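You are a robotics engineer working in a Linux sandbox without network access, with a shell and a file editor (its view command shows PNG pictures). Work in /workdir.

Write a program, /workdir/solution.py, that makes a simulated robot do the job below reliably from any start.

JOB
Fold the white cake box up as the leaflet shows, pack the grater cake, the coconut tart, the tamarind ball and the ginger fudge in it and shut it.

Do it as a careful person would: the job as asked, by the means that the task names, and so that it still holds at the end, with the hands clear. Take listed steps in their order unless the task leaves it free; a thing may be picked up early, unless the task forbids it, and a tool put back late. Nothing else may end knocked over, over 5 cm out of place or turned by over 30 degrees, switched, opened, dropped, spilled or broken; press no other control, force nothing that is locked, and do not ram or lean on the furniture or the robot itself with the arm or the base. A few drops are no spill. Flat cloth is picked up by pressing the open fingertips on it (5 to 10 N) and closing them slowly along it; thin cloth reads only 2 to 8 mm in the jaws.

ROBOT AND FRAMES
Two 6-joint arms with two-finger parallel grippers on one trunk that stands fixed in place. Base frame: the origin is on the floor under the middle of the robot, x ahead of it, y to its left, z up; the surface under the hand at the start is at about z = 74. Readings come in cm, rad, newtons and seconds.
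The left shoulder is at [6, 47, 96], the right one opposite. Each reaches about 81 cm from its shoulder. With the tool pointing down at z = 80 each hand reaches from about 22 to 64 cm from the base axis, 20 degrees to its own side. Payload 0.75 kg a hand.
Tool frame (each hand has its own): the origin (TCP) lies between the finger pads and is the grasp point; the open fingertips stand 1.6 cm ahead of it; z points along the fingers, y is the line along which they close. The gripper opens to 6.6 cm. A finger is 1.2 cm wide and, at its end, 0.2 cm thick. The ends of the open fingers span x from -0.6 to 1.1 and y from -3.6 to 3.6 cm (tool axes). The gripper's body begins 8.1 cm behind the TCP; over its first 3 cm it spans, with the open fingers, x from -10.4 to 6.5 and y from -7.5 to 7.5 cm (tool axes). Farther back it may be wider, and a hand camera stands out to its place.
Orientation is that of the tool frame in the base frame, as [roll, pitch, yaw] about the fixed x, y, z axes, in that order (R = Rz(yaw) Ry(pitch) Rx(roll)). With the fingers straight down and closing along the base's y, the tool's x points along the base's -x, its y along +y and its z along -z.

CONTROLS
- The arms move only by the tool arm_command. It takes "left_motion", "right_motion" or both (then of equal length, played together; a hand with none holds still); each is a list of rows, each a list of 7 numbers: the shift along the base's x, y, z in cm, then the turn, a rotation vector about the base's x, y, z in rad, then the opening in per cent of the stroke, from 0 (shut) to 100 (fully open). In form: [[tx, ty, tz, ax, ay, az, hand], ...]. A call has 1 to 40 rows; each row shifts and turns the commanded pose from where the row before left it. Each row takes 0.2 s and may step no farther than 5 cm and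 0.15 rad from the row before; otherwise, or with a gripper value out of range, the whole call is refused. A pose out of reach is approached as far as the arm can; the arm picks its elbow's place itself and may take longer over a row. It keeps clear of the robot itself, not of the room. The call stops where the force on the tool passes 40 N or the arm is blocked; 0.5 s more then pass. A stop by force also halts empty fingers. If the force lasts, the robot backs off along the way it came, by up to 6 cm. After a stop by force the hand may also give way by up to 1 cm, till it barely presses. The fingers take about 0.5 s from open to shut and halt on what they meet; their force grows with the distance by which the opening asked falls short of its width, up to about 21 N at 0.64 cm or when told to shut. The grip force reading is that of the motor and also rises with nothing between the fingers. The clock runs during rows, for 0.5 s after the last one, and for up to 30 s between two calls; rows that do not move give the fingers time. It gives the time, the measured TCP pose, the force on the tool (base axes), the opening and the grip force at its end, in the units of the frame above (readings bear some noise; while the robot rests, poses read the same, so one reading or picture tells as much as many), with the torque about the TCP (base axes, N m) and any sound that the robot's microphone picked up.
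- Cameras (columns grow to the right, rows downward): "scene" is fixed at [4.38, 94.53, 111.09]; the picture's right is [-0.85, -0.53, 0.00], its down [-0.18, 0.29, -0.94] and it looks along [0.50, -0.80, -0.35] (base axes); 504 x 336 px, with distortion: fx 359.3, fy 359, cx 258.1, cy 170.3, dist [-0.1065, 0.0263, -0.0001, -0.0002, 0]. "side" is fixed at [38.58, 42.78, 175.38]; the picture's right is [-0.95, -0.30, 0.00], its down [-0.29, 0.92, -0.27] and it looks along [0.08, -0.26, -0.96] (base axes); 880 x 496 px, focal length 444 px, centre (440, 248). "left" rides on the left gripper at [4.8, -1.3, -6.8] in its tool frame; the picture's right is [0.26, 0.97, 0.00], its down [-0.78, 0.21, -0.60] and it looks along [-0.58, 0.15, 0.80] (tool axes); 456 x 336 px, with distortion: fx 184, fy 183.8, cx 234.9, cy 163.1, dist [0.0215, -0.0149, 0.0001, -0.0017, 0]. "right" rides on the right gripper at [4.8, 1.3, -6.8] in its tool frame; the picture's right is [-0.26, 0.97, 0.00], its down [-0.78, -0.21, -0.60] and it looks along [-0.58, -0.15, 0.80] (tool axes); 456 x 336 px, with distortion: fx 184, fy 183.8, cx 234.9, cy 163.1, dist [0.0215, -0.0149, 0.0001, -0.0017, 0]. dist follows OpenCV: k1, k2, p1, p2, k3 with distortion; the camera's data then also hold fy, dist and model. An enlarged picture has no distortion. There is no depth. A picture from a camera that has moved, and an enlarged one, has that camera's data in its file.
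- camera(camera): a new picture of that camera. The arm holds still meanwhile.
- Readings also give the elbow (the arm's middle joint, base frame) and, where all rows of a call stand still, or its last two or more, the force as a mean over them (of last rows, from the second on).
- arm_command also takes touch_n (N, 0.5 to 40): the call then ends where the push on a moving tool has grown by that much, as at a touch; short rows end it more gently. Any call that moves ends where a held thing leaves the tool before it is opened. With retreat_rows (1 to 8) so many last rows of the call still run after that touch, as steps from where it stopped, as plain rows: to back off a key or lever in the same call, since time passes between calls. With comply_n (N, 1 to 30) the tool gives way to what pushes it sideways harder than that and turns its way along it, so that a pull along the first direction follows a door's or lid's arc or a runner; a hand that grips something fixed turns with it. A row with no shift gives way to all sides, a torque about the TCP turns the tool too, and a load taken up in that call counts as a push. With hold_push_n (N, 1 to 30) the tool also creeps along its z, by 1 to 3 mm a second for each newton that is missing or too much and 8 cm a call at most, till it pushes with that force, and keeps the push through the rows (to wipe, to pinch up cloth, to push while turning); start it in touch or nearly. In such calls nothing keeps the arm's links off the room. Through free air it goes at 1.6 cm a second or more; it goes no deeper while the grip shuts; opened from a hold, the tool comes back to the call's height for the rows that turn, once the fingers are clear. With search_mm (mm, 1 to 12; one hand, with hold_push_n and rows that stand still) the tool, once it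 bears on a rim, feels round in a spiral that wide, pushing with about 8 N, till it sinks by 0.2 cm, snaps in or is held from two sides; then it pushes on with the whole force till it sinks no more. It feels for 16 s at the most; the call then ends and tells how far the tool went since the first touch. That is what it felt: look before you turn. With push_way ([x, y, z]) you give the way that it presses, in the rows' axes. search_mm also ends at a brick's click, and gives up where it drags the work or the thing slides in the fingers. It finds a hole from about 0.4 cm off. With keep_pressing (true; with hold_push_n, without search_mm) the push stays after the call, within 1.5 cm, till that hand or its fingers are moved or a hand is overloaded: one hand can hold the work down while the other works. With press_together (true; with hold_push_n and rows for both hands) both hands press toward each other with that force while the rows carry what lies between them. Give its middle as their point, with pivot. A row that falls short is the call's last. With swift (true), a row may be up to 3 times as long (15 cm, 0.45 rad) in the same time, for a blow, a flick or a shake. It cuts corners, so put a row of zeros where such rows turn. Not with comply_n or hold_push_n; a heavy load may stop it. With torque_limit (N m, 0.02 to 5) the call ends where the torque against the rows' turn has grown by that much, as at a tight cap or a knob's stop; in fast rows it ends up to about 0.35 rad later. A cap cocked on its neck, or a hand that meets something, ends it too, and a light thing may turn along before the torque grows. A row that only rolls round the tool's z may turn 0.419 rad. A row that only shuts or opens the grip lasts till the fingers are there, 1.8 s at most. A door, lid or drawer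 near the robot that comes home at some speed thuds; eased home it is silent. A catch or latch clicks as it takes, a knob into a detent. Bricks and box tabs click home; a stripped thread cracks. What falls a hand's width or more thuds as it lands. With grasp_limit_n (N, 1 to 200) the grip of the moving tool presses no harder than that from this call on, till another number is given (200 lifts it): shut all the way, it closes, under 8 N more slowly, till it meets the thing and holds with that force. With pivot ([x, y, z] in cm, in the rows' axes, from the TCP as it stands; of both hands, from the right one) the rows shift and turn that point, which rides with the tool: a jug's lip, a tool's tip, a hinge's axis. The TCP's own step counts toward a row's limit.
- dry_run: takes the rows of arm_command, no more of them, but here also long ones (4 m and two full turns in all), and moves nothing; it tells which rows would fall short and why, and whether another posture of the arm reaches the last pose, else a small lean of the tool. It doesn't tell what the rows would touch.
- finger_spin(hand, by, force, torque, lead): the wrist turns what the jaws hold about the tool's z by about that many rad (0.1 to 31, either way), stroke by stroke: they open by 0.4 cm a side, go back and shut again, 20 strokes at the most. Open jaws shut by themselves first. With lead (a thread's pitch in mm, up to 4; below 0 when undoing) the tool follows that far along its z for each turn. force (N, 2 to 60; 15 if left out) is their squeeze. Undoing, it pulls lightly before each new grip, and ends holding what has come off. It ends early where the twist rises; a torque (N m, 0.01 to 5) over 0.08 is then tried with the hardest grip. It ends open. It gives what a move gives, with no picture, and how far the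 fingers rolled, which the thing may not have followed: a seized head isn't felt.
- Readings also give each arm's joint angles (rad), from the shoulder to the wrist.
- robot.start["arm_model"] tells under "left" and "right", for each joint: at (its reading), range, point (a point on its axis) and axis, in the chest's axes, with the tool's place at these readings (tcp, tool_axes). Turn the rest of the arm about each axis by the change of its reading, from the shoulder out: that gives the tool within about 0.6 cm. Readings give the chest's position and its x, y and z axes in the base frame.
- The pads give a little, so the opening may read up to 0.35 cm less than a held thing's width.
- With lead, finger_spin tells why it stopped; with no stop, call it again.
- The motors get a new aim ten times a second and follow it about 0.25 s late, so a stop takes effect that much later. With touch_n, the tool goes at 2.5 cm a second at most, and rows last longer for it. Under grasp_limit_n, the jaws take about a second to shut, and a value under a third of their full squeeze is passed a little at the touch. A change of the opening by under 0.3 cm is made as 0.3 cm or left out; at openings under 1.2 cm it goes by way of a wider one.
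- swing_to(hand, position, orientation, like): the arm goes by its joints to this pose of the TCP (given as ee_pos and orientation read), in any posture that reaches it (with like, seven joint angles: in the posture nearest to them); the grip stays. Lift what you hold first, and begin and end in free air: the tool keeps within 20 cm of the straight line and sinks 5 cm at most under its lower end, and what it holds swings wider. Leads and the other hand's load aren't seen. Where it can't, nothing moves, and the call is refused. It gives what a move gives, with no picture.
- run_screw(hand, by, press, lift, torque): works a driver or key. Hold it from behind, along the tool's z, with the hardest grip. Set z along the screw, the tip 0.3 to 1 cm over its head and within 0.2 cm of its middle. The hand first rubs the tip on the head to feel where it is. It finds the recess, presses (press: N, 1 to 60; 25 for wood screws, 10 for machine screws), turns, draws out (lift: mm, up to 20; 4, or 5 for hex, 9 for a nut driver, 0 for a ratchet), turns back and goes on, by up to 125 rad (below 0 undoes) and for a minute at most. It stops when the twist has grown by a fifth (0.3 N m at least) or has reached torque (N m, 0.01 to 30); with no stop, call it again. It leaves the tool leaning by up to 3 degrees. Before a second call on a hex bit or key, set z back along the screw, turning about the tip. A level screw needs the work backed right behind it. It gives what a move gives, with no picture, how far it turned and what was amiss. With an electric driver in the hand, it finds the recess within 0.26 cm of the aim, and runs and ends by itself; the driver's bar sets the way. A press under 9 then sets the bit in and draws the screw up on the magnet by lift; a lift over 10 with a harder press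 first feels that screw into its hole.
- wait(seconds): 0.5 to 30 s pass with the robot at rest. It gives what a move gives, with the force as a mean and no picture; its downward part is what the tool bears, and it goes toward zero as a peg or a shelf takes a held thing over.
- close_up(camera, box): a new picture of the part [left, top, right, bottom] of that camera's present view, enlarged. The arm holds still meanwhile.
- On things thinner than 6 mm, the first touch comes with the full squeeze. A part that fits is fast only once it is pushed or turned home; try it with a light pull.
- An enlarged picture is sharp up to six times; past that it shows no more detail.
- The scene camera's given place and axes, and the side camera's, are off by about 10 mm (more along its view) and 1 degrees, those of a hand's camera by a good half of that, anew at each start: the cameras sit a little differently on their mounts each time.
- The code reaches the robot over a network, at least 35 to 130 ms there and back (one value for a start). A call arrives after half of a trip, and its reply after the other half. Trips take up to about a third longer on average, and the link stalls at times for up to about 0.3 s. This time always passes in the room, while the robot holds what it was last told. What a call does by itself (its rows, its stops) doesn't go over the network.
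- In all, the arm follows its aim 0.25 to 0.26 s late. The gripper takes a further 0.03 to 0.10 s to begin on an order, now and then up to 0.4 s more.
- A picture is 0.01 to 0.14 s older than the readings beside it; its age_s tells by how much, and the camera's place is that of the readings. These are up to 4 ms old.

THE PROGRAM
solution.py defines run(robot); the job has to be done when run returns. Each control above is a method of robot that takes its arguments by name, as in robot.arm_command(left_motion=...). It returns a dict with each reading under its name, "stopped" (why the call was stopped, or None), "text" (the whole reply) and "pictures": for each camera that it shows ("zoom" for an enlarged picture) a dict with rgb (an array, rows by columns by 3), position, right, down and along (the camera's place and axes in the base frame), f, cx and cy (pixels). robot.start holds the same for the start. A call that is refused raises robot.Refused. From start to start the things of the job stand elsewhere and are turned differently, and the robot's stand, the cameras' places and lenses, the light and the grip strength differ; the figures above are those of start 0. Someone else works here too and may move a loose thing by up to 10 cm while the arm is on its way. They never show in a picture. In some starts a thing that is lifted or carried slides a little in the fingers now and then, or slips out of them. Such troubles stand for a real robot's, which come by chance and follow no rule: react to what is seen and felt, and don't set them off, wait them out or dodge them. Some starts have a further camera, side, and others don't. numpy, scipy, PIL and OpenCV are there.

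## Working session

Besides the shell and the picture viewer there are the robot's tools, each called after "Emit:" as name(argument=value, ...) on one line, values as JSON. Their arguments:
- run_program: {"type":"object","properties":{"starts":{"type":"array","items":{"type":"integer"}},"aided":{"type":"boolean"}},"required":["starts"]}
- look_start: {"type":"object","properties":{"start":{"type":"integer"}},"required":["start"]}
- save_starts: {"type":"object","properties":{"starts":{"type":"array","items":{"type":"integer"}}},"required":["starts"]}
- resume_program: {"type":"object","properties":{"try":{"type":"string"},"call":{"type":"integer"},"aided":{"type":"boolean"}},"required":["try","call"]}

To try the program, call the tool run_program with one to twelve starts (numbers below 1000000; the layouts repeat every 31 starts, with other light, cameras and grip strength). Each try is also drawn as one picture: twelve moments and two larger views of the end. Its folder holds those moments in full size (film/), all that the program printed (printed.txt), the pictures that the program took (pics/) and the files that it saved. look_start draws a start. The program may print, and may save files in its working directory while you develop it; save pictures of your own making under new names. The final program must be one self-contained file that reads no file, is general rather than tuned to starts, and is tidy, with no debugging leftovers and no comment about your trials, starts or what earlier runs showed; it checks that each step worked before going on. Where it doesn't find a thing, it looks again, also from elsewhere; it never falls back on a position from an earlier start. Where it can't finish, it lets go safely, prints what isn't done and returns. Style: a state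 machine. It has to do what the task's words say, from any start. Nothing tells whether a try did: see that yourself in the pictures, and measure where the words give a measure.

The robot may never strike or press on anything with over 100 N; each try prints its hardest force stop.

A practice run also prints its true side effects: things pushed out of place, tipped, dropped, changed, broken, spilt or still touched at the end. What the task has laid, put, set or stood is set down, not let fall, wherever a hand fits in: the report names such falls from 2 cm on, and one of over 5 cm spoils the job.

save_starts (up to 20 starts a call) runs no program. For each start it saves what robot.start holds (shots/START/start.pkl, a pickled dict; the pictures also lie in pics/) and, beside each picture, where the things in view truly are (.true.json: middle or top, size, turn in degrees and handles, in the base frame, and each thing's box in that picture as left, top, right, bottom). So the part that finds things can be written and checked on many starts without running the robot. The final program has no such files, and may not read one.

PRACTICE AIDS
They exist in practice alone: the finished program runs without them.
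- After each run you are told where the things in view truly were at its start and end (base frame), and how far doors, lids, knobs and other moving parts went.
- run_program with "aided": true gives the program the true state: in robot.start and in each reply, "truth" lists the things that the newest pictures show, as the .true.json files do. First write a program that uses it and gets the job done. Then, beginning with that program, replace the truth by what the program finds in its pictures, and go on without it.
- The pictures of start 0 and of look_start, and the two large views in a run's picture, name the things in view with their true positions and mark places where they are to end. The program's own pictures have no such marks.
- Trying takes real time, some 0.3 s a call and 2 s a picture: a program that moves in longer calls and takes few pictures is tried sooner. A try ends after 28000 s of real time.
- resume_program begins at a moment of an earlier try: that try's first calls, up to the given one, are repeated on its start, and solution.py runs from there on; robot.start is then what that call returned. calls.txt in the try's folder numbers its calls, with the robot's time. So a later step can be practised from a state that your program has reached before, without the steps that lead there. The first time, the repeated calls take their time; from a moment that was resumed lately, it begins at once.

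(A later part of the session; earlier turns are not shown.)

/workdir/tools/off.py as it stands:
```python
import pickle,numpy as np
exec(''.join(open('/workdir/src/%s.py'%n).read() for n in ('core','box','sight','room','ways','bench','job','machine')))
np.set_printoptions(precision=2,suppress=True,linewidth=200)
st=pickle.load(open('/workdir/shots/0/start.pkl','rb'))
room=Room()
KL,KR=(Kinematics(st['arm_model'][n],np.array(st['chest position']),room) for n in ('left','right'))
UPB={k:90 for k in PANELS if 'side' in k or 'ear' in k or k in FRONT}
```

```bash
cd /workdir && cp /tmp/final_b.py solution.py && sed -n 1,215p src/job.py
```

```text
# ---------------------------------------------------------------- the job

SIDES = ('right side', 'left side')
BACK_EARS, FRONT_EARS = ('left back ear', 'right back ear'), ('right front ear', 'left front ear')
WINGS = ('right lid wing', 'left lid wing')
CLOSED = 174

# How the front and the lid may stand after a step: name -> (angle, doubt)
ROLLED = {'front wall': (89.5, 1.5), 'wall top': (78, 5), 'inner wall': (101, 5)}
FRONTS = [ROLLED] + [{name: (angle, 9) for name, angle in zip(FRONT, angles)}
                     for angles in ((2, 5, 9), (47, 5, 8), (42, 38, 12), (15, 52, 12), (50, 58, 42))]
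SHUT = {'back wall': (88, 2), 'lid': (94, 3), 'lid flap': (85, 2)}
AJAR = {'back wall': (86, 3), 'lid': (80, 4), 'lid flap': (88, 8)}
LIDS = [SHUT, AJAR] + [{'back wall': (wall, 9), 'lid': (lid, 9), 'lid flap': (55, 9)} for wall, lid in ((35, 12), (48, 32), (50, 55))]


class Job(Bench):
    """The states of the job. Each one ends with a look, so that what follows rests on what has really come about."""

    def __init__(self, robot):
        super().__init__(robot)
        self.done, self.tries, self.lost = set(), Counter(), None
        self.tray, self.home, self.sweets, self.grasp = None, None, {}, None

    # ------------------------------------------------------------ getting ready

    def find_blank(self):
        views, self.first = self.first, None
        if not views:
            self.withdraw(self.right)
            for y in (18, 36):
                self.left.fly((np.array([40., y + 8 * CHANCE.random(), 104]), yawed(CHANCE.uniform(-30, 30)) @ HANGING, STROKE), 28)
                views = (views or []) + [self.photo('left')]
            views += [self.photo(view.name) for view in self.fixed]
        if self.tracker.find_blank(views) and self.tracker.share > .72:
            self.room.find_leaflet(views)
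            self.room.find_table(views)
            if self.room.foot is not None:
                self.done.add('found')

    def calibrate(self, hand, spots):
        """Learn the errors of an arm's joints from pictures of the blank in unlike postures."""
        used = [hand.q]
        for x, y, distance in spots:
            def worth(pose, q):
                return min(np.linalg.norm((q - other) * [1, 1, 1, 1, 1, .4]) for other in used) - .25 * np.abs(q - hand.q).max()
            if self.watch(hand, self.box.at(x, y), distance, worth):
                used.append(hand.q)
                self.tracker.expect(slide=.05, turn=.1, bend=0)
                view = self.photo(hand.name)
                if not self.tracker.update([view]):
                    self.look(hand)
                elif not self.tray:
                    self.room.find_table([view])

    def learn_left(self):
        self.withdraw(self.right)
        self.look()
        self.calibrate(self.left, ((0, 6, 24), (0, -8, 17), (0, 22, 17), (0, 2, 15), (0, 12, 20), (0, -4, 22)))
        self.done.add('left learnt')

    def learn_right(self):
        self.withdraw(self.left)
        self.calibrate(self.right, ((0, -12, 26), (0, -12, 17), (0, -8, 21), (0, -15, 15), (0, -10, 18)))
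        self.withdraw(self.right)
        self.done.add('right learnt')

    def draw_blank(self, spot, goal):
        """Draw the flat blank over the table by a spot on one of its small panels."""
        def way(box, *variant):
            return slide_way(box.at(*spot, CARD), goal + CARD * UP, *variant)
        poses, _ = self.approach(self.left, way, self.presses(self.left, self.box.at(*spot)))
        self.slide(self.left, poses, 5)
        self.expect(self.box.drawn(spot, goal), slide=1.5, turn=4)
        self.look()

    def lift_lid(self):
        """Bend the lid up a little, so that pressing on it will raise the front of the blank."""
        left, length = self.left, DEPTH['lid'] + DEPTH['lid flap']
        self.withdraw(left)
        self.hold_down(self.right, 'inner wall', 0, -16.5, 13)
        poses, _ = self.approach(left, lid_way, swayed((0, -10, 10), .01))
        cut = Section(*self.box.crease('lid'))
        left.reach(poses[1])
        left.press(3, 6)
        left.push([(left.p + cut.axes @ [2.3, 0, 0], None, None, 12)], 1.5)
        angles = (0, 4, 9, 16, 25, 35, 47, 58)
        for a, b in zip(angles, angles[1:]):
            step = cut.place(polar(b, length)) - cut.place(polar(a, length))
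            left.push([(left.p + step, None, None, 5)], 4, cut.point - cut.place(polar((a + b) / 2)))
        left.move([(left.p + cut.axes @ [-6, 0, -4], None, None, 5), (left.p + cut.axes @ [-10, 0, -3], None, None)])
        self.expect(slide=.6, turn=2, folds={'lid': (14, 10), 'lid flap': (2, 5)})
        self.withdraw(self.right)
        self.look()

    def take_front(self):
        """Press the lid down so that the front rises, and take its edge with the right hand."""
        left, right = self.left, self.right
        self.hold_down(left, 'lid', 0, 25, 5)
        self.lifted, rise = True, self.box.folds['lid']
        tipped = self.box.folded({'lid': 0}).tipped('lid', rise * .35)
        self.expect(tipped, slide=.5, folds={'lid': (rise * .55, 4), 'back wall': (-2, 3)})
        self.look()
        poses, _ = self.approach(right, front_way, swayed())
        right.reach(poses[1], .3)
        right.reach(poses[2], .3)
        right.move(poses[3:4])
        self.busy = {right}
        left.shift(10 * UP)
        self.expect(self.box.level(), slide=.6, turn=2,
                    folds={'lid': (10, 5), 'front wall': (5, 5), 'wall top': (11, 8), 'inner wall': (18, 10)})
        if right.width < .1:
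            raise Setback('the front edge was missed')
        self.look()
        self.grasp = self.box.axes.T @ (right.tip - self.box.origin)

    holding_front = property(lambda self: self.right in self.busy and .08 < self.right.width < 1.2 and self.grasp is not None)

    def front_at(self, box, rows, lean=0.):
        """The right hand's pose that holds the front edge of a box."""
        R = spin(box.axes[:, 0] * np.radians(lean)) @ self.right.R
        return box.at(*self.grasp) - TIP * R[:, 2], R, None, rows

    def ramp(self):
        """Raise the front of the blank till the edges of the sides stand clear of the table."""
        flat = self.box.level().folded({'lid': 0, 'back wall': 0})
        ramp = flat.tipped('lid', 17)
        self.right.move([self.front_at(ramp, 9)])
        self.lifted = True
        self.expect(ramp, slide=1, turn=2, bend=3,
                    folds={'lid': (16, 5), 'back wall': (0, 4), 'wall top': (6, 5), 'inner wall': (21, 5)})
        self.look()

    def turn_up(self, name, alongs, top):
        """Catch a panel's raised edge between the left fingers, roll it up and press it over so far that it springs back upright."""
        left, right = self.left, self.right

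        def flat(box):
            return box.level().folded({'lid': 0, 'back wall': 0})

        def way(box, *variant):
            return catch_way(box, flat(box), name, top, *variant)
        variants = {(along, sway, end, flip): .02 * k + abs(sway) * .002 + abs(sway - end) * .003 + abs(end) * .001
                    for k, along in enumerate(alongs) for sway, flip in swayed() if sway > -30 for end in {sway, 0}}
        poses, _ = self.approach(left, way, variants)
        left.move(poses[1:2])
        left.reach(poses[2])
        left.move(poses[3:4])
        if left.width < .1:
            raise Setback('the %s was missed' % name)
        down = flat(self.box)
        self.move({left: [(*poses[4][:3], 10)], **({right: [self.front_at(down, 10)]} if self.lifted else {})})
        self.lifted = False
        left.push(poses[5:8], 4)
        left.move(poses[8:10])
        if poses[11:]:
            left.press(8, 5)
            left.push(poses[10:12], 8)
            left.push(poses[11:13], 9)
            left.push(poses[13:14] + [stay(6)], 11, keep_pressing=True)
            self.call('wait', seconds=8)
        left.move(poses[14:] or poses[10:])
        ears = {ear: (-16, 11) for ear in PANELS if PANELS[ear][0] == name}
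        held = {'wall top': (12, 5), 'inner wall': (32, 5), **ears} if name in SIDES else {}
        self.expect(down, slide=.7, turn=2, bend=2, folds={name: (.6 * top - 3, 28), 'lid': (8, 6), 'back wall': (0, 3), **held})
        self.look()

    def raise_side(self, name):
        if self.box.folds[name] < 35:
            self.ramp()
        self.turn_up(name, (-2, -.5), 170)

    def turn_ear(self, name):
        left = self.left

        def way(box, *variant):
            return ear_way(box, name, 163, *variant)
        variants = {(sway, end, flip): (abs(sway) + abs(sway - end) + abs(end)) * .002
                    for sway, end, flip in product((0, 15, -15), (0, 15, -15), (False, True))}
        poses, _ = self.approach(left, way, variants)
        left.reach(poses[1], .25)
        left.move(poses[2:3])
        if left.width < .1:
            raise Setback('the %s was missed' % name)
        left.move(poses[3:13] + [stay(8)])
        left.move(poses[13:])
        left.shift(-.7 * UP, rows=3)
        left.let_go(3, 8)
        self.expect(slide=.5, turn=2, bend=2, folds={name: (80, 28)})
        self.look()

    def soften_back(self):
        """Bend the back crease once, since a fresh one is stiffer than the lid's and would not rise before it."""
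        left, right = self.left, self.right
        self.hold_down(left, 'back wall', 0, 12.4, 10, {(self.box.yaw - 90 + turn, lean, flip): abs(turn) * .003 + abs(lean - 20) * .003
                                                        for turn in (0, -20, 20) for lean in (12, 20, 28) for flip in (False, True)})
        flat = self.box
        arc = [self.front_at(flat.tipped('back wall', angle), 2, angle / 3.5) for angle in np.linspace(0, 48, 8)]
        arc = [pose for pose in arc if right.kin.margin(right.kin.posture(*pose[:2]), *pose[:2]) > 0]
        right.move(arc[1:] + [stay(5)])
        right.move(arc[-2::-1])
        left.shift(10 * UP)
        self.busy.discard(left)
        self.done.add('back softened')
        self.expect(slide=.7, turn=2, bend=3, folds={'back wall': (8, 7), 'lid': (8, 6)})
        self.look()

    def release_front(self):
        self.right.let_go(4, 5)
        self.grasp = None
        self.withdraw(self.right)
        self.expect(slide=.5, turn=2, folds={'wall top': (6, 6), 'inner wall': (12, 10)})
        self.look()
```

```bash
cd /workdir && grep -nE "^[0-9]+ [a-z_]+|: |!|EXC" runs/216_start1024/out.txt | cut -c1-150 | head -70; sed -n '/learn_right/,/raise_side/p' runs/216_start1024/out.txt | head -40; head -5 runs/215_start1024/calls.txt
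```

```text
1:0 find_blank t0
2:0 learn_left t0
4:15 survey t29
7:20 move_tray t35
13:38 place_blank t57
17:52 place_blank t71
21:67 learn_right t87
22:79 lift_lid t113
28:112 take_front t154
35:138 raise_side right side t177
40:165 raise_side left side t222
45:192 turn_ear left back ear t268
49:210 turn_ear right back ear t300
53:228 soften_back t326
57:244 release_front t347
59:249 carry t354
63:263 turn_front_ear right front ear t375
69:291 turn_front_ear left front ear t420
75:319 lift_front t460
81:343 roll_front t495
85:  ! 363 heard: click, click
87:367 seat_front t543
91:379 carry t559
95:392 raise_wing right lid wing t577
101:423 carry t631
105:438 raise_wing left lid wing t655
111:470 raise_flap lid flap t705
114:raise_flap lid flap: stopped in row 9 (right hand): the force on the tool passed its limit at 40 N (the readings are from after the stop); the com
116:486 raise_flap lid flap t727
122:515 raise_back t760
127:535 carry t787
131:550 pack grater cake t813
136:569 pack coconut tart t845
137:  ! 571 right an: row 26 (row 26: the arm is stretched; short by 0.5 cm and 0.052 rad)
142:590 pack tamarind ball t876
147:610 pack ginger fudge t907
152:629 check_packing t936
155:634 carry t940
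159:650 shut t962
168:691 move_tray t1021
67 learn_right t87
79 lift_lid t113
   85 0.98 0.3s (42.3 22.5 4) d[-0.5 -0.3  0.1] -1
      r [55, 28, 1] m0.22
   94 0.97 0.3s (42.7 23.2 5) d[-0.5 -0.2 -0.1] -0
      l [0, 1] m0.69
   112 0.97 0.7s (42.7 22.9 5) d[-0.4 -0.2 -0.1] -0 lid=18/17
112 take_front t154
   116 0.98 0.2s (42.7 22.9 5) d[-0.4 -0.2 -0.1] -0
      l [1, 0, 1] m0.57
   124 0.93 0.2s (42.7 22.9 5) d[-0.4 -0.2 -0.2] -0 lid=8/8
   129 0.94 0.3s (42.7 22.9 5) d[-0.4 -0.3 -0.1] -0
      r [0, 0] m0.25
   138 0.97 1.2s (43.1 22.1 5) d[-0.4 -0.2 -0.1] -0 fwall=7/8 top=14/14 inner=20/20
138 raise_side right side t177
1 4.5 s arm_command
2 4.6 s close_up
3 4.7 s close_up
4 8.5 s arm_command
5 8.6 s camera
```

```bash
cd /workdir && ls runs/215_start1024/pics/*.png | xargs -n1 basename | sort -n | sed -n 1,130p | tr '\n' ' '; echo; ls runs/216_start1024/pics/*.png | xargs -n1 basename | sort -n | sed -n 1,80p | tr '\n' ' '; sed -n 111,121p runs/216_start1024/out.txt | cut -c1-200; cat tools/pv.py | head -30
```

```text
000_left.png 000_right.png 000_scene.png 000_side.png 002_zoom.png 003_zoom.png 006_left.png 008_left.png 013_left.png 016_left.png 019_left.png 021_left.png 025_right.png 026_scene.png 027_side.png 030_right.png 031_scene.png 032_side.png 043_right.png 044_scene.png 045_side.png 049_zoom.png 050_zoom.png 051_left.png 061_zoom.png 062_zoom.png 063_left.png 067_right.png 070_right.png 072_right.png 073_zoom.png 074_zoom.png 075_right.png 078_right.png 080_right.png 085_zoom.png 086_zoom.png 087_left.png 088_right.png 095_zoom.png 096_zoom.png 097_left.png 098_right.png 116_zoom.png 117_zoom.png 118_left.png 120_zoom.png 121_zoom.png 122_left.png 128_zoom.png 129_zoom.png 130_left.png 132_zoom.png 133_zoom.png 134_left.png 135_right.png 145_zoom.png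 146_zoom.png 148_left.png 150_zoom.png 151_zoom.png 152_left.png 158_zoom.png 159_zoom.png 160_left.png 162_zoom.png 163_zoom.png 164_left.png 165_right.png 176_zoom.png 177_zoom.png 178_left.png 182_zoom.png 183_zoom.png 184_left.png 185_right.png 192_zoom.png 193_zoom.png 194_left.png 195_right.png 213_zoom.png 214_zoom.png 215_left.png 217_zoom.png 218_zoom.png 219_left.png 221_zoom.png 222_zoom.png 223_left.png 225_zoom.png 226_zoom.png 227_left.png 233_zoom.png 234_zoom.png 235_left.png 237_zoom.png 238_zoom.png 239_left.png 247_zoom.png 248_zoom.png 249_left.png 252_zoom.png 253_zoom.png 254_left.png 255_right.png 263_zoom.png 264_zoom.png 265_left.png 266_right.png 282_zoom.png 283_zoom.png 284_left.png 286_zoom.png 287_zoom.png 288_left.png 291_zoom.png 292_zoom.png 293_left.png 295_zoom.png 296_zoom.png 297_left.png 301_zoom.png 302_zoom.png 303_left.png 305_zoom.png 306_zoom.png 307_left.png 308_right.png 318_zoom.png 319_zoom.png 
000_left.png 000_right.png 000_scene.png 000_side.png 002_zoom.png 003_zoom.png 006_left.png 008_left.png 012_left.png 015_left.png 017_left.png 020_left.png 024_right.png 025_scene.png 026_side.png 029_right.png 030_scene.png 031_side.png 043_right.png 044_scene.png 045_side.png 049_zoom.png 050_zoom.png 051_left.png 061_zoom.png 062_zoom.png 063_left.png 065_zoom.png 066_zoom.png 067_left.png 078_zoom.png 079_zoom.png 080_left.png 085_right.png 087_right.png 090_right.png 092_right.png 095_right.png 100_zoom.png 101_zoom.png 102_left.png 103_right.png 110_zoom.png 111_zoom.png 112_left.png 113_right.png 132_zoom.png 133_zoom.png 134_left.png 137_zoom.png 138_zoom.png 139_left.png 146_zoom.png 147_zoom.png 148_left.png 150_zoom.png 151_zoom.png 152_left.png 153_right.png 160_zoom.png 161_zoom.png 162_left.png 163_right.png 165_zoom.png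 166_zoom.png 167_left.png 168_right.png 171_zoom.png 172_zoom.png 173_left.png 174_right.png 191_zoom.png 192_zoom.png 193_left.png 194_right.png 196_zoom.png 197_zoom.png 198_left.png 199_right.png 202_zoom.png 470 raise_flap lid flap t705
   475 0.87 0.3s (38.3 11.2 -20) d[-0.5 -0.2  0.1] -1
      l [0, 0, 0, 1] m0.55
raise_flap lid flap: stopped in row 9 (right hand): the force on the tool passed its limit at 40 N (the readings are from after the stop); the commanded pose is now the measured one
   486 0.87 1.2s (38.1 10.6 -20) d[-0.6 -0.2  0.1] -0 flap=17/16
486 raise_flap lid flap t727
   492 0.86 0.3s (38.2 10.6 -20) d[-0.5 -0.2  0.1] -0
      r [61, 28, 1] m0.26
   501 0.89 0.3s (38.5 11.1 -20) d[-0.6 -0.3  0.1] -0
      l [0, 0, 0, 1] m0.56
   515 0.89 1.6s (38.7 11.3 -21) d[-0.5 -0.2  0.1] -1 flap=62/61
exec(open('/workdir/tools/off.py').read())
import sys,glob
for a in sys.argv[1:]:
    r,n=a.split(':'); L=[l for l in pickle.load(open(glob.glob('/workdir/runs/%s*/looks.pkl'%r)[0],'rb')) if l['n']<=int(n)][-1]
    views=[]
    for name,p,j,sl in L['views']:
        v=View(name,{**p,'rgb':cv2.imdecode(p['rgb'],1)},j); v.slack=sl; v.rgb=cv2.imdecode(p['rgb'],1); views.append(v)
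    t=Tracker({'left':KL,'right':KR}); t.box=Box(*L['box']); t.errors=L['errors'].copy(); t.P=L['P'].copy()
    s,sh,x,H=t.fit(views); b=t.state(x,views); print(a,'%.2f'%sh,[(v.name,v.evidence(b).round().astype(int).tolist()) for v in views],{k:round(b.folds[k]) for k in ('back wall','lid','lid flap')},x[36:42].round(2))
    ims=[]
    for v in views:
        im=np.ascontiguousarray(np.uint8(np.clip(np.exp(v.colour)*200,0,255))[...,::-1]); e=v.edges(b,2)
        if e:
            like=(e.like*[.6,1,1,1,.6]).max(1)
            for p,k,l in zip(e.pixels,e.known[:,2],like): cv2.circle(im,tuple(p.astype(int)),2,(255,0,0) if not k else (0,255,0) if l>.25 else (0,0,255),-1)
        ims.append(cv2.resize(im,(400,300)))
    cv2.imwrite('/workdir/view/a.png',np.hstack(ims))
```

```bash
cd /workdir && python3 - <<'E'
import glob,json,cv2,numpy as np
r='runs/215_start1024/pics/'
names='063_left 061_zoom 062_zoom 067_right 070_right 072_right 073_zoom 074_zoom 075_right 078_right 080_right 086_zoom 088_right 098_right 130_left 135_right 165_right 185_right 255_right 308_right'.split()
t=[]
for f in names:
    im=cv2.resize(cv2.imread(r+f+'.png'),(300,220)); cv2.putText(im,f,(2,14),0,.5,(0,0,255),1); t.append(im)
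cv2.imwrite('view/b.png',np.vstack([np.hstack(t[i:i+5]) for i in range(0,20,5)]))
E
cat runs/215_start1024/pics/067_right.json | head -c 900; echo; cat src/sight.py
```

```text
{"position": [29.32, -14.63, 91.67], "right": [-0.4746, 0.7049, 0.5272], "down": [0.6236, -0.1535, 0.7665], "along": [0.6212, 0.6925, -0.3667], "f": 184.0, "cx": 234.9, "cy": 163.1, "fy": 183.8, "dist": [0.0215, -0.0149, 0.0001, -0.0017, 0], "model": "radial", "age_s": 0.048}


# ---------------------------------------------------------------- sight

NAMES = list(PANELS)
PIVOT = np.array([40., 15., TABLE])


def sides_of(outline):
    """Corners, side vectors and outward normals of a convex outline."""
    a = np.array(outline, float)
    d = np.roll(a, -1, 0) - a
    n = np.c_[d[:, 1], -d[:, 0]] / np.linalg.norm(d, axis=1)[:, None]
    return a, d, n * np.sign(((a - a.mean(0)) * n).sum(1))[:, None]


class Outline:
    """Points along the panels' borders, each with its panel and the panel joined to it there (-1 at a cut edge)."""

    def __init__(self, step=.9):
        self.lines = np.zeros((len(NAMES), 8, 3))
        self.lines[..., 2] = -9
        points, normals, panels = [], [], []
        for k, name in enumerate(NAMES):
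            a, d, n = sides_of(PANELS[name][3])
            self.lines[k, :len(a)] = np.c_[n, -(a * n).sum(1)]
            for corner, side, normal in zip(a, d, n):
                count = int(np.linalg.norm(side) / step)
                points += [corner + side * (i + .5) / count for i in range(count)]
                normals += [normal] * count
                panels += [k] * count
        self.points, self.normals, self.panel = np.array(points), np.array(normals), np.array(panels)
        beyond = np.c_[self.points + .08 * self.normals, np.ones(len(points))]
        inside = np.einsum('pij,nj->npi', self.lines, beyond).max(2) < 0
        parent = np.array([NAMES.index(PANELS[n][0] or n) for n in NAMES])
        inside &= (parent == self.panel[:, None]) | (np.arange(len(NAMES)) == parent[self.panel][:, None])
        self.joined = np.where(inside.any(1), inside.argmax(1), -1)

    def seen(self, box, eye):
        """The edges that show from a point: places, directions out of their face, panels, and if a cut rim shows."""
        R, t = map(np.array, zip(*(box.placement(name) for name in NAMES)))
        local = np.einsum('pji,pj->pi', R, eye - t)
        upper, k = local[:, 2] > CARD / 2, self.panel
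        flat = np.c_[self.points, CARD * upper[k]]
        points = np.einsum('nij,nj->ni', R[k], flat) + t[k]
        ray = local[k] - flat
        cut = self.joined < 0
        keep = (cut | (upper[self.joined] != upper[k])) & (np.abs(ray[:, 2]) > .1 * np.linalg.norm(ray, axis=1))
        there = np.einsum('pji,npj->npi', R, points[:, None] - t)
        part = (CARD / 2 - there[..., 2]) / (local[:, 2] - there[..., 2] + 1e-9)
        hit = there + part[..., None] * (local - there)
        hit[..., 2] = 1
        hidden = (np.einsum('pij,npj->npi', self.lines, hit).max(2) < .05) & (part > 0) & (part < 1)
        others = np.arange(len(NAMES))
        keep &= ~(hidden & (others != k[:, None]) & (others != self.joined[:, None])).any(1)
        out = np.einsum('nij,nj->ni', R[k][..., :2], self.normals)
        along = np.cross(R[k][..., 2], out)
        rim = cut & ((ray[:, :2] * self.normals).sum(1) > 0)
        return points[keep], out[keep], along[keep], k[keep], rim[keep]


OUTLINE = Outline()


class View:
    """A picture without distortion, its camera, and maps of what is pale like card or grey like paper and tin."""

    def __init__(self, name, picture, joints=None, loaded=False):
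        self.name, self.joints, rgb = name, joints, np.asarray(picture['rgb'], np.uint8)
        self.slack = (.05, .0005) if joints is None else (.4, .02) if loaded else (.1, .004)
        self.size = np.array(rgb.shape[1::-1])
        self.f, self.centre = np.array([picture['f'], picture.get('fy', picture['f'])]), np.array([picture['cx'], picture['cy']])
        self.given = np.array([picture[k] for k in ('right', 'down', 'along')]).T, np.array(picture['position'], float)
        self.axes, self.eye = self.given
        if 'dist' in picture:
            K = np.r_[np.c_[np.diag(self.f), self.centre], [[0, 0, 1]]]
            rgb = cv2.undistort(rgb, K, np.array(picture['dist'], float))
        rgb = cv2.GaussianBlur(rgb.astype(np.float32), (0, 0), .7) + 4
        least = rgb.min(2)
        white = np.median(rgb[(least >= np.percentile(least, 94)) & (least <= np.percentile(least, 98))], axis=0)
        self.colour = np.log(rgb / white)
        light, green = self.colour.mean(2), self.colour[..., 1] - self.colour[..., 0]
        dark = cv2.morphologyEx(np.uint8(self.colour.max(2) < -1.15), cv2.MORPH_OPEN, np.ones((4, 4)))
        self.known = 1 - cv2.dilate(dark, np.ones((5, 5))).astype(np.float32)
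        lit, tint = np.clip((light + 1.4) / .4, 0, 1), self.colour[..., 1] - self.colour[..., ::2].min(2)
        card, grey = np.clip((.2 - green) / .1, 0, 1) * lit, np.clip((.18 - tint) / .1, 0, 1) * lit
        self.maps = np.dstack([light, green, card, self.known]).astype(np.float32)
        self.pale, self.grey = (np.float32((2 * share - 1) * self.known) for share in (card, grey))

    def project(self, points):
        local = (points - self.eye) @ self.axes
        return local[..., :2] / np.maximum(local[..., 2:], .1) * self.f + self.centre

    def on_plane(self, pixels, z):
        rays = np.c_[(np.atleast_2d(pixels) - self.centre) / self.f, np.ones(np.size(pixels) // 2)] @ self.axes.T
        return self.eye + rays * ((z - self.eye[2]) / rays[:, 2:])

    def sample(self, maps, pixels):
        return cv2.remap(maps, pixels.astype(np.float32), None, cv2.INTER_LINEAR)

    def edges(self, box, reach):
        points, out, along, panel, rim = OUTLINE.seen(box, self.eye)
        pixels = self.project(points)
        keep = ((points - self.eye) @ self.axes[:, 2] > 3) & (pixels > 2).all(1) & (pixels < self.size - 3).all(1)
        return Edges(self, reach, *(x[keep] for x in (points, out, along, panel, rim))) if keep.any() else None

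    def evidence(self, box):
        """How much the picture speaks for the box's edges, how many of them it shows and how many it should."""
        edges = self.edges(box, 2)
        if not edges:
            return np.zeros(3)
        known, like = edges.known[:, 2], (edges.like * [.6, 1, 1, 1, .6]).max(1)
        odds = np.where(edges.rim, .25 + 2.2 * like, .6 + 1.8 * like) * (.2 + .8 * edges.card[:, 1:4].max(1))
        return np.array([np.log(odds[known]).sum(), (like[known] > .25).sum(), known.sum()])

    def cover(self, box):
        mask = np.zeros(self.size[::-1], np.uint8)
        for name in PANELS:
            corners = box.corners([name])
            if ((corners - self.eye) @ self.axes[:, 2]).min() > 1:
                cv2.fillConvexPoly(mask, self.project(corners).round().astype(np.int32), 1)
        return mask

    def silhouette(self, box):
        """Points just inside and just outside the box's silhouette, with +1 and -1."""
        points, out = (x[::2] for x in OUTLINE.seen(box, self.eye)[:2])
        border = self.sample(self.cover(box), self.project(points + 1.2 * out)[None])[0] == 0 if len(points) else []
        points, out = points[border], out[border]
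        return np.r_[points - out, points + 1.2 * out], np.repeat([1., -1.], len(points))


class Edges:
    """The picture along short lines across the model's visible edges."""

    def __init__(self, view, reach, points, out, along, panel, rim):
        pixels, depth = view.project(points), (points - view.eye) @ view.axes[:, 2]
        tangent = view.project(points + .02 * along) - pixels
        tangent /= np.linalg.norm(tangent, axis=1)[:, None] + 1e-9
        normal = tangent[:, ::-1] * [1, -1]
        normal *= np.sign(((view.project(points + .02 * out) - pixels) * normal).sum(1))[:, None]
        pull = np.c_[normal * view.f, -(normal * (pixels - view.centre)).sum(1)] / depth[:, None] @ view.axes.T
        self.pixels, self.panel, self.rim = pixels, panel, rim
        self.wrench, self.scale = np.c_[pull, np.cross(points - PIVOT, pull)], np.linalg.norm(pull, axis=1)
        line = pixels[:, None] + np.arange(-reach - 2, reach + 3)[:, None] * normal[:, None]
        light, green, card, known = np.mean([view.sample(view.maps, line + s * tangent[:, None]) for s in (-2, 0, 2)], 0).T
        fall, rise = light[1:-3] - light[3:-1], np.maximum(green[3:-1] - green[1:-3], 0)
        self.step = np.hypot(np.where(rim, np.maximum(fall, 0), fall), 2 * rise).T
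        self.known, self.card = np.minimum(known[:-4], known[4:]).T > .9, card[:-4].T
        self.like = self.step ** 2 / (self.step ** 2 + .15 ** 2) * np.where(fall + rise > 0, 1, .6).T * self.card * self.known

    def peaks(self):
        """Strength and exact place of the edges met along each line."""
        before, here, after = self.step[:, :-2], self.step[:, 1:-1], self.step[:, 2:]
        offset = np.clip(.5 * (before - after) / np.minimum(before + after - 2 * here, -1e-6), -.5, .5)
        n = here.shape[1] // 2
        return self.like[:, 1:-1] * ((here >= before) & (here > after)), np.arange(-n, n + 1) + offset


def twists(axes, point, slide=False):
    """Rows (shift at the pivot, turn) for turning about the columns of axes, after those for sliding along them."""
    axes = axes.T
    turns = np.c_[np.cross(axes, PIVOT - point), axes]
    return np.r_[np.c_[axes, 0 * axes], turns] if slide else turns


def search(views, outline, origin, radius, turn, step=1.):
    """The shift and turn on the table at which an outline best parts a thing from what is round it.
    outline(view) gives a map of the picture, and points with the signs that the map should have there."""
    steps = np.arange(-radius, radius + .01, step)
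    shifts = np.stack(np.meshgrid(steps, steps, 0.), -1).reshape(-1, 1, 3)
    turns = np.radians(np.arange(-turn, turn + .01, 3 * step))
    score = np.zeros((len(turns), len(shifts)))
    for view in views:
        image, points, signs = outline(view)
        for k, angle in enumerate(turns if len(points) else ()):
            placed = (points - origin) @ spin(UP * angle).T + origin + shifts
            score[k] += view.sample(image, view.project(placed)) @ signs
    k, n = np.unravel_index(score.argmax(), score.shape)
    return score[k, n], shifts[n, 0], np.degrees(turns[k])


class Tracker:
    """Least-squares estimate, with its covariance, of the box and of the errors of cameras and joints."""
    CAMERA = {'scene': 0, 'side': 6, 'left': 12, 'right': 18}
    ARM = {'left': 24, 'right': 30}
    POSE, FOLD, SIZE = 36, 41, 41 + len(NAMES)
    WEIGHT = .25

    def __init__(self, arms):
        self.arms, self.errors, self.box = arms, np.zeros(self.POSE), None
        fixed, mount, joints = [1.] * 3 + [.016] * 3, [.45] * 3 + [.008] * 3, [.02, .012, .014, .04, .03, .03]
        self.P = np.diag(np.square(2 * fixed + 2 * mount + 2 * joints + [0.] * (self.SIZE - self.POSE)))

    def loosen(self, index, sigma, anew):
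        if anew:
            self.P[index], self.P[:, index] = 0, 0
        self.P[index, index] += np.square(sigma)

    def expect(self, box=None, slide=.3, turn=1., lift=0., bend=1., folds=()):
        """Tell how far the box may be from where it is thought to be; folds: name -> (angle, doubt), in degrees."""
        box = box or self.box
        self.box, tilt = box if lift else box.stood(*box.origin[:2], box.yaw), max(lift / 12, .006)
        self.loosen(self.POSE + np.array([0, 1, 5]), [slide, slide, np.radians(turn)], False)
        self.loosen(self.POSE + np.array([2, 3, 4]), [max(lift, .03), tilt, tilt], True)
        self.loosen(np.arange(self.FOLD + 1, self.SIZE), np.radians(bend), False)
        self.assume(dict(folds))

    def assume(self, folds):
        for name, (angle, doubt) in folds.items():
            self.box = self.box.folded({name: angle})
            self.loosen(self.FOLD + NAMES.index(name), np.radians(doubt), True)

    def aim(self, view, errors=None, own=0):
        """Put a view's camera where it truly is."""
        errors = self.errors if errors is None else errors
        axes, eye = view.given
        if view.name in self.ARM:
            eye, axes = self.arms[view.name].displaced(view.joints, errors[self.ARM[view.name]:][:6], eye, axes)
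        error = errors[self.CAMERA[view.name]:][:6] + own
        view.eye, view.axes = eye + axes @ error[:3], axes @ spin(error[3:])
        return view

    def state(self, x, views):
        """The box for the corrections x; the views' cameras are set to match."""
        for k, view in enumerate(views):
            self.aim(view, self.errors + x[:self.POSE], x[self.SIZE + 6 * k:][:6])
        folds = {name: self.box.folds[name] + np.degrees(x[self.FOLD + k]) for k, name in enumerate(NAMES) if k}
        return Box(self.box.origin + x[self.POSE:][:3], spin(x[self.POSE + 3:][:3]) @ self.box.axes, folds)

    def measure(self, x, views, reach):
        """Edge candidates of all views, and how each correction moves the model's edges across them."""
        box, moves = self.state(x, views), np.zeros((len(NAMES), len(x), 6))
        moves[0, self.POSE:][:6] = twists(np.eye(3), box.origin, True)
        for k, name in list(enumerate(NAMES))[1:]:
            point, axes = box.crease(name)
            moves[k] = moves[NAMES.index(PANELS[name][0])]
            moves[k, self.FOLD + k] = twists(axes[:, 1:2], point + axes[:, 2] * CARD / 2)
        found = []
        for k, view in enumerate(views):
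            edges, camera = view.edges(box, reach), np.zeros((len(x), 6))
            if edges:
                camera[self.CAMERA[view.name]:][:6] = camera[self.SIZE + 6 * k:][:6] = twists(view.axes, view.eye, True)
                if view.name in self.ARM:
                    joints = self.arms[view.name].chain(view.joints)[0]
                    camera[self.ARM[view.name]:][:6] = [twists(axis[:, None], point)[0] for axis, point in joints]
                J = np.einsum('ndk,nk->nd', (moves - camera)[edges.panel], edges.wrench)
                found.append((J, *edges.peaks(), np.hypot(.7, .06 * edges.scale)))
        return [np.concatenate(part) for part in zip(*found)] if found else None

    def anneal(self, x, views, information, window, stages):
        """Draw the model onto the nearest edges through ever narrower windows."""
        H = information
        for reach, widths in stages:
            measured = self.measure(x, views, reach)
            if not measured:
                break
            J, strength, place, least = measured
            spread, step = np.sqrt(((J @ window) * J).sum(1)), np.zeros(len(x))
            for width in widths:
                s = np.clip(width * spread, least, reach / 2.5)
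                near = strength ** 2 * np.exp(-.5 * ((place - (J @ step)[:, None]) / s[:, None]) ** 2)
                total = near.sum(1) + 1e-9
                weight = self.WEIGHT * total / (total + .15) / s ** 2
                H = information + J.T @ (J * weight[:, None])
                step = np.linalg.solve(H, J.T @ (weight * (near * place).sum(1) / total) - information @ x)
            x = x + step
        return x, H

    def scan(self, x, views, k, sigma):
        """Try one crease at all likely angles."""
        name, x = NAMES[k - self.FOLD], x.copy()
        ends = np.radians([-70, 120] if 'ear' in name else [-20, 96] if name in ('front wall', 'back wall') else [-20, 125])
        low, high = np.clip(np.radians(self.box.folds[name]) + np.array([-3, 3]) * sigma, *ends) - np.radians(self.box.folds[name])
        tries = np.arange(low, high + .01, .06)
        scores = []
        for x[k] in tries:
            box = self.state(x, views)
            scores.append(self.WEIGHT * sum(view.evidence(box)[0] for view in views) - .5 * (x[k] / sigma) ** 2)
        x[k] = tries[np.argmax(scores)]
        return x

    def fit(self, views, start=None):
        """Corrections, their information, the evidence for them and the share of edges found."""
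        own = np.repeat([view.slack for view in views], 3)
        prior = block_diag(self.P, np.diag(np.square(own))) + 1e-9 * np.eye(self.SIZE + 6 * len(views))
        x, window = np.zeros(len(prior)), prior.copy()
        if start is not None:
            pose = self.POSE + np.array([0, 1, 5])
            x[pose] = start
            prior[pose, pose] += np.square(start)
        information, sigma = np.linalg.inv(prior), np.sqrt(np.diag(prior))
        wide = [k for k in range(self.FOLD + 1, self.SIZE) if sigma[k] > .1]
        for _ in range(2):
            x, _ = self.anneal(x, views, information, window, ((36, (1.2, 1.2, 1, .8, .6)), (18, (.5, .4, .3, .2, .15))))
            if not wide:
                break
            for k in wide:
                x = self.scan(x, views, k, sigma[k])
                window[k], window[:, k], window[k, k] = 0, 0, .04 ** 2
        x, H = self.anneal(x, views, information, window, ((8, (.2, .15, .1, .05)), (6, (0, 0, 0))))
        box = self.state(x, views)
        score, found, seen = np.sum([view.evidence(box) for view in views], 0)
        return score, found / (seen + 10), x, H

    def accept(self, views, x, H):
        self.box, self.errors = self.state(x, views), self.errors + x[:self.POSE]
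        self.P = np.linalg.inv(H)[:self.SIZE, :self.SIZE]
        for name, k in self.ARM.items():
            self.arms[name].errors = self.errors[k:k + 6]

    def search(self, views, box, *extent):
        return search(views, lambda view: (view.pale, *self.aim(view).silhouette(box)), box.origin, *extent)

    def update(self, views, outcomes=({},)):
        """Fit the pictures under the likeliest of some sets of folds, searching wider if need be; False if the box is not found."""
        box, P, fits, start = self.box, self.P, [], None
        while True:
            for folds in outcomes:
                self.box, self.P = box, P.copy()
                self.assume(folds)
                fits.append((*self.fit(views, start), self.box, self.P))
            _, self.share, x, H, self.box, self.P = max(fits, key=lambda fit: fit[0])
            if self.share > .8 or start is not None:
                break
            _, shift, turn = self.search(views, self.box, 12, 30)
            start = np.r_[shift[:2], np.radians(turn)]
        if self.share > .48:
            self.accept(views, x, H)
        return self.share > .48

    def find_blank(self, views):
        """Find the flat blank anywhere on the table."""
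        guesses = []
        for yaw in range(0, 360, 60):
            box = Box([46, 25, TABLE], yawed(yaw))
            score, shift, turn = self.search(views, box, 26, 30, 2)
            guesses.append((score, Box(box.origin + shift, yawed(yaw + turn))))
        self.expect(box, 1.5, 4, bend=0)
        fits = []
        for _, self.box in sorted(guesses, key=lambda guess: -guess[0])[:4]:
            fits.append((self.fit(views)[0], self.box))
        self.box = max(fits, key=lambda fit: fit[0])[1]
        return self.update(views)
```

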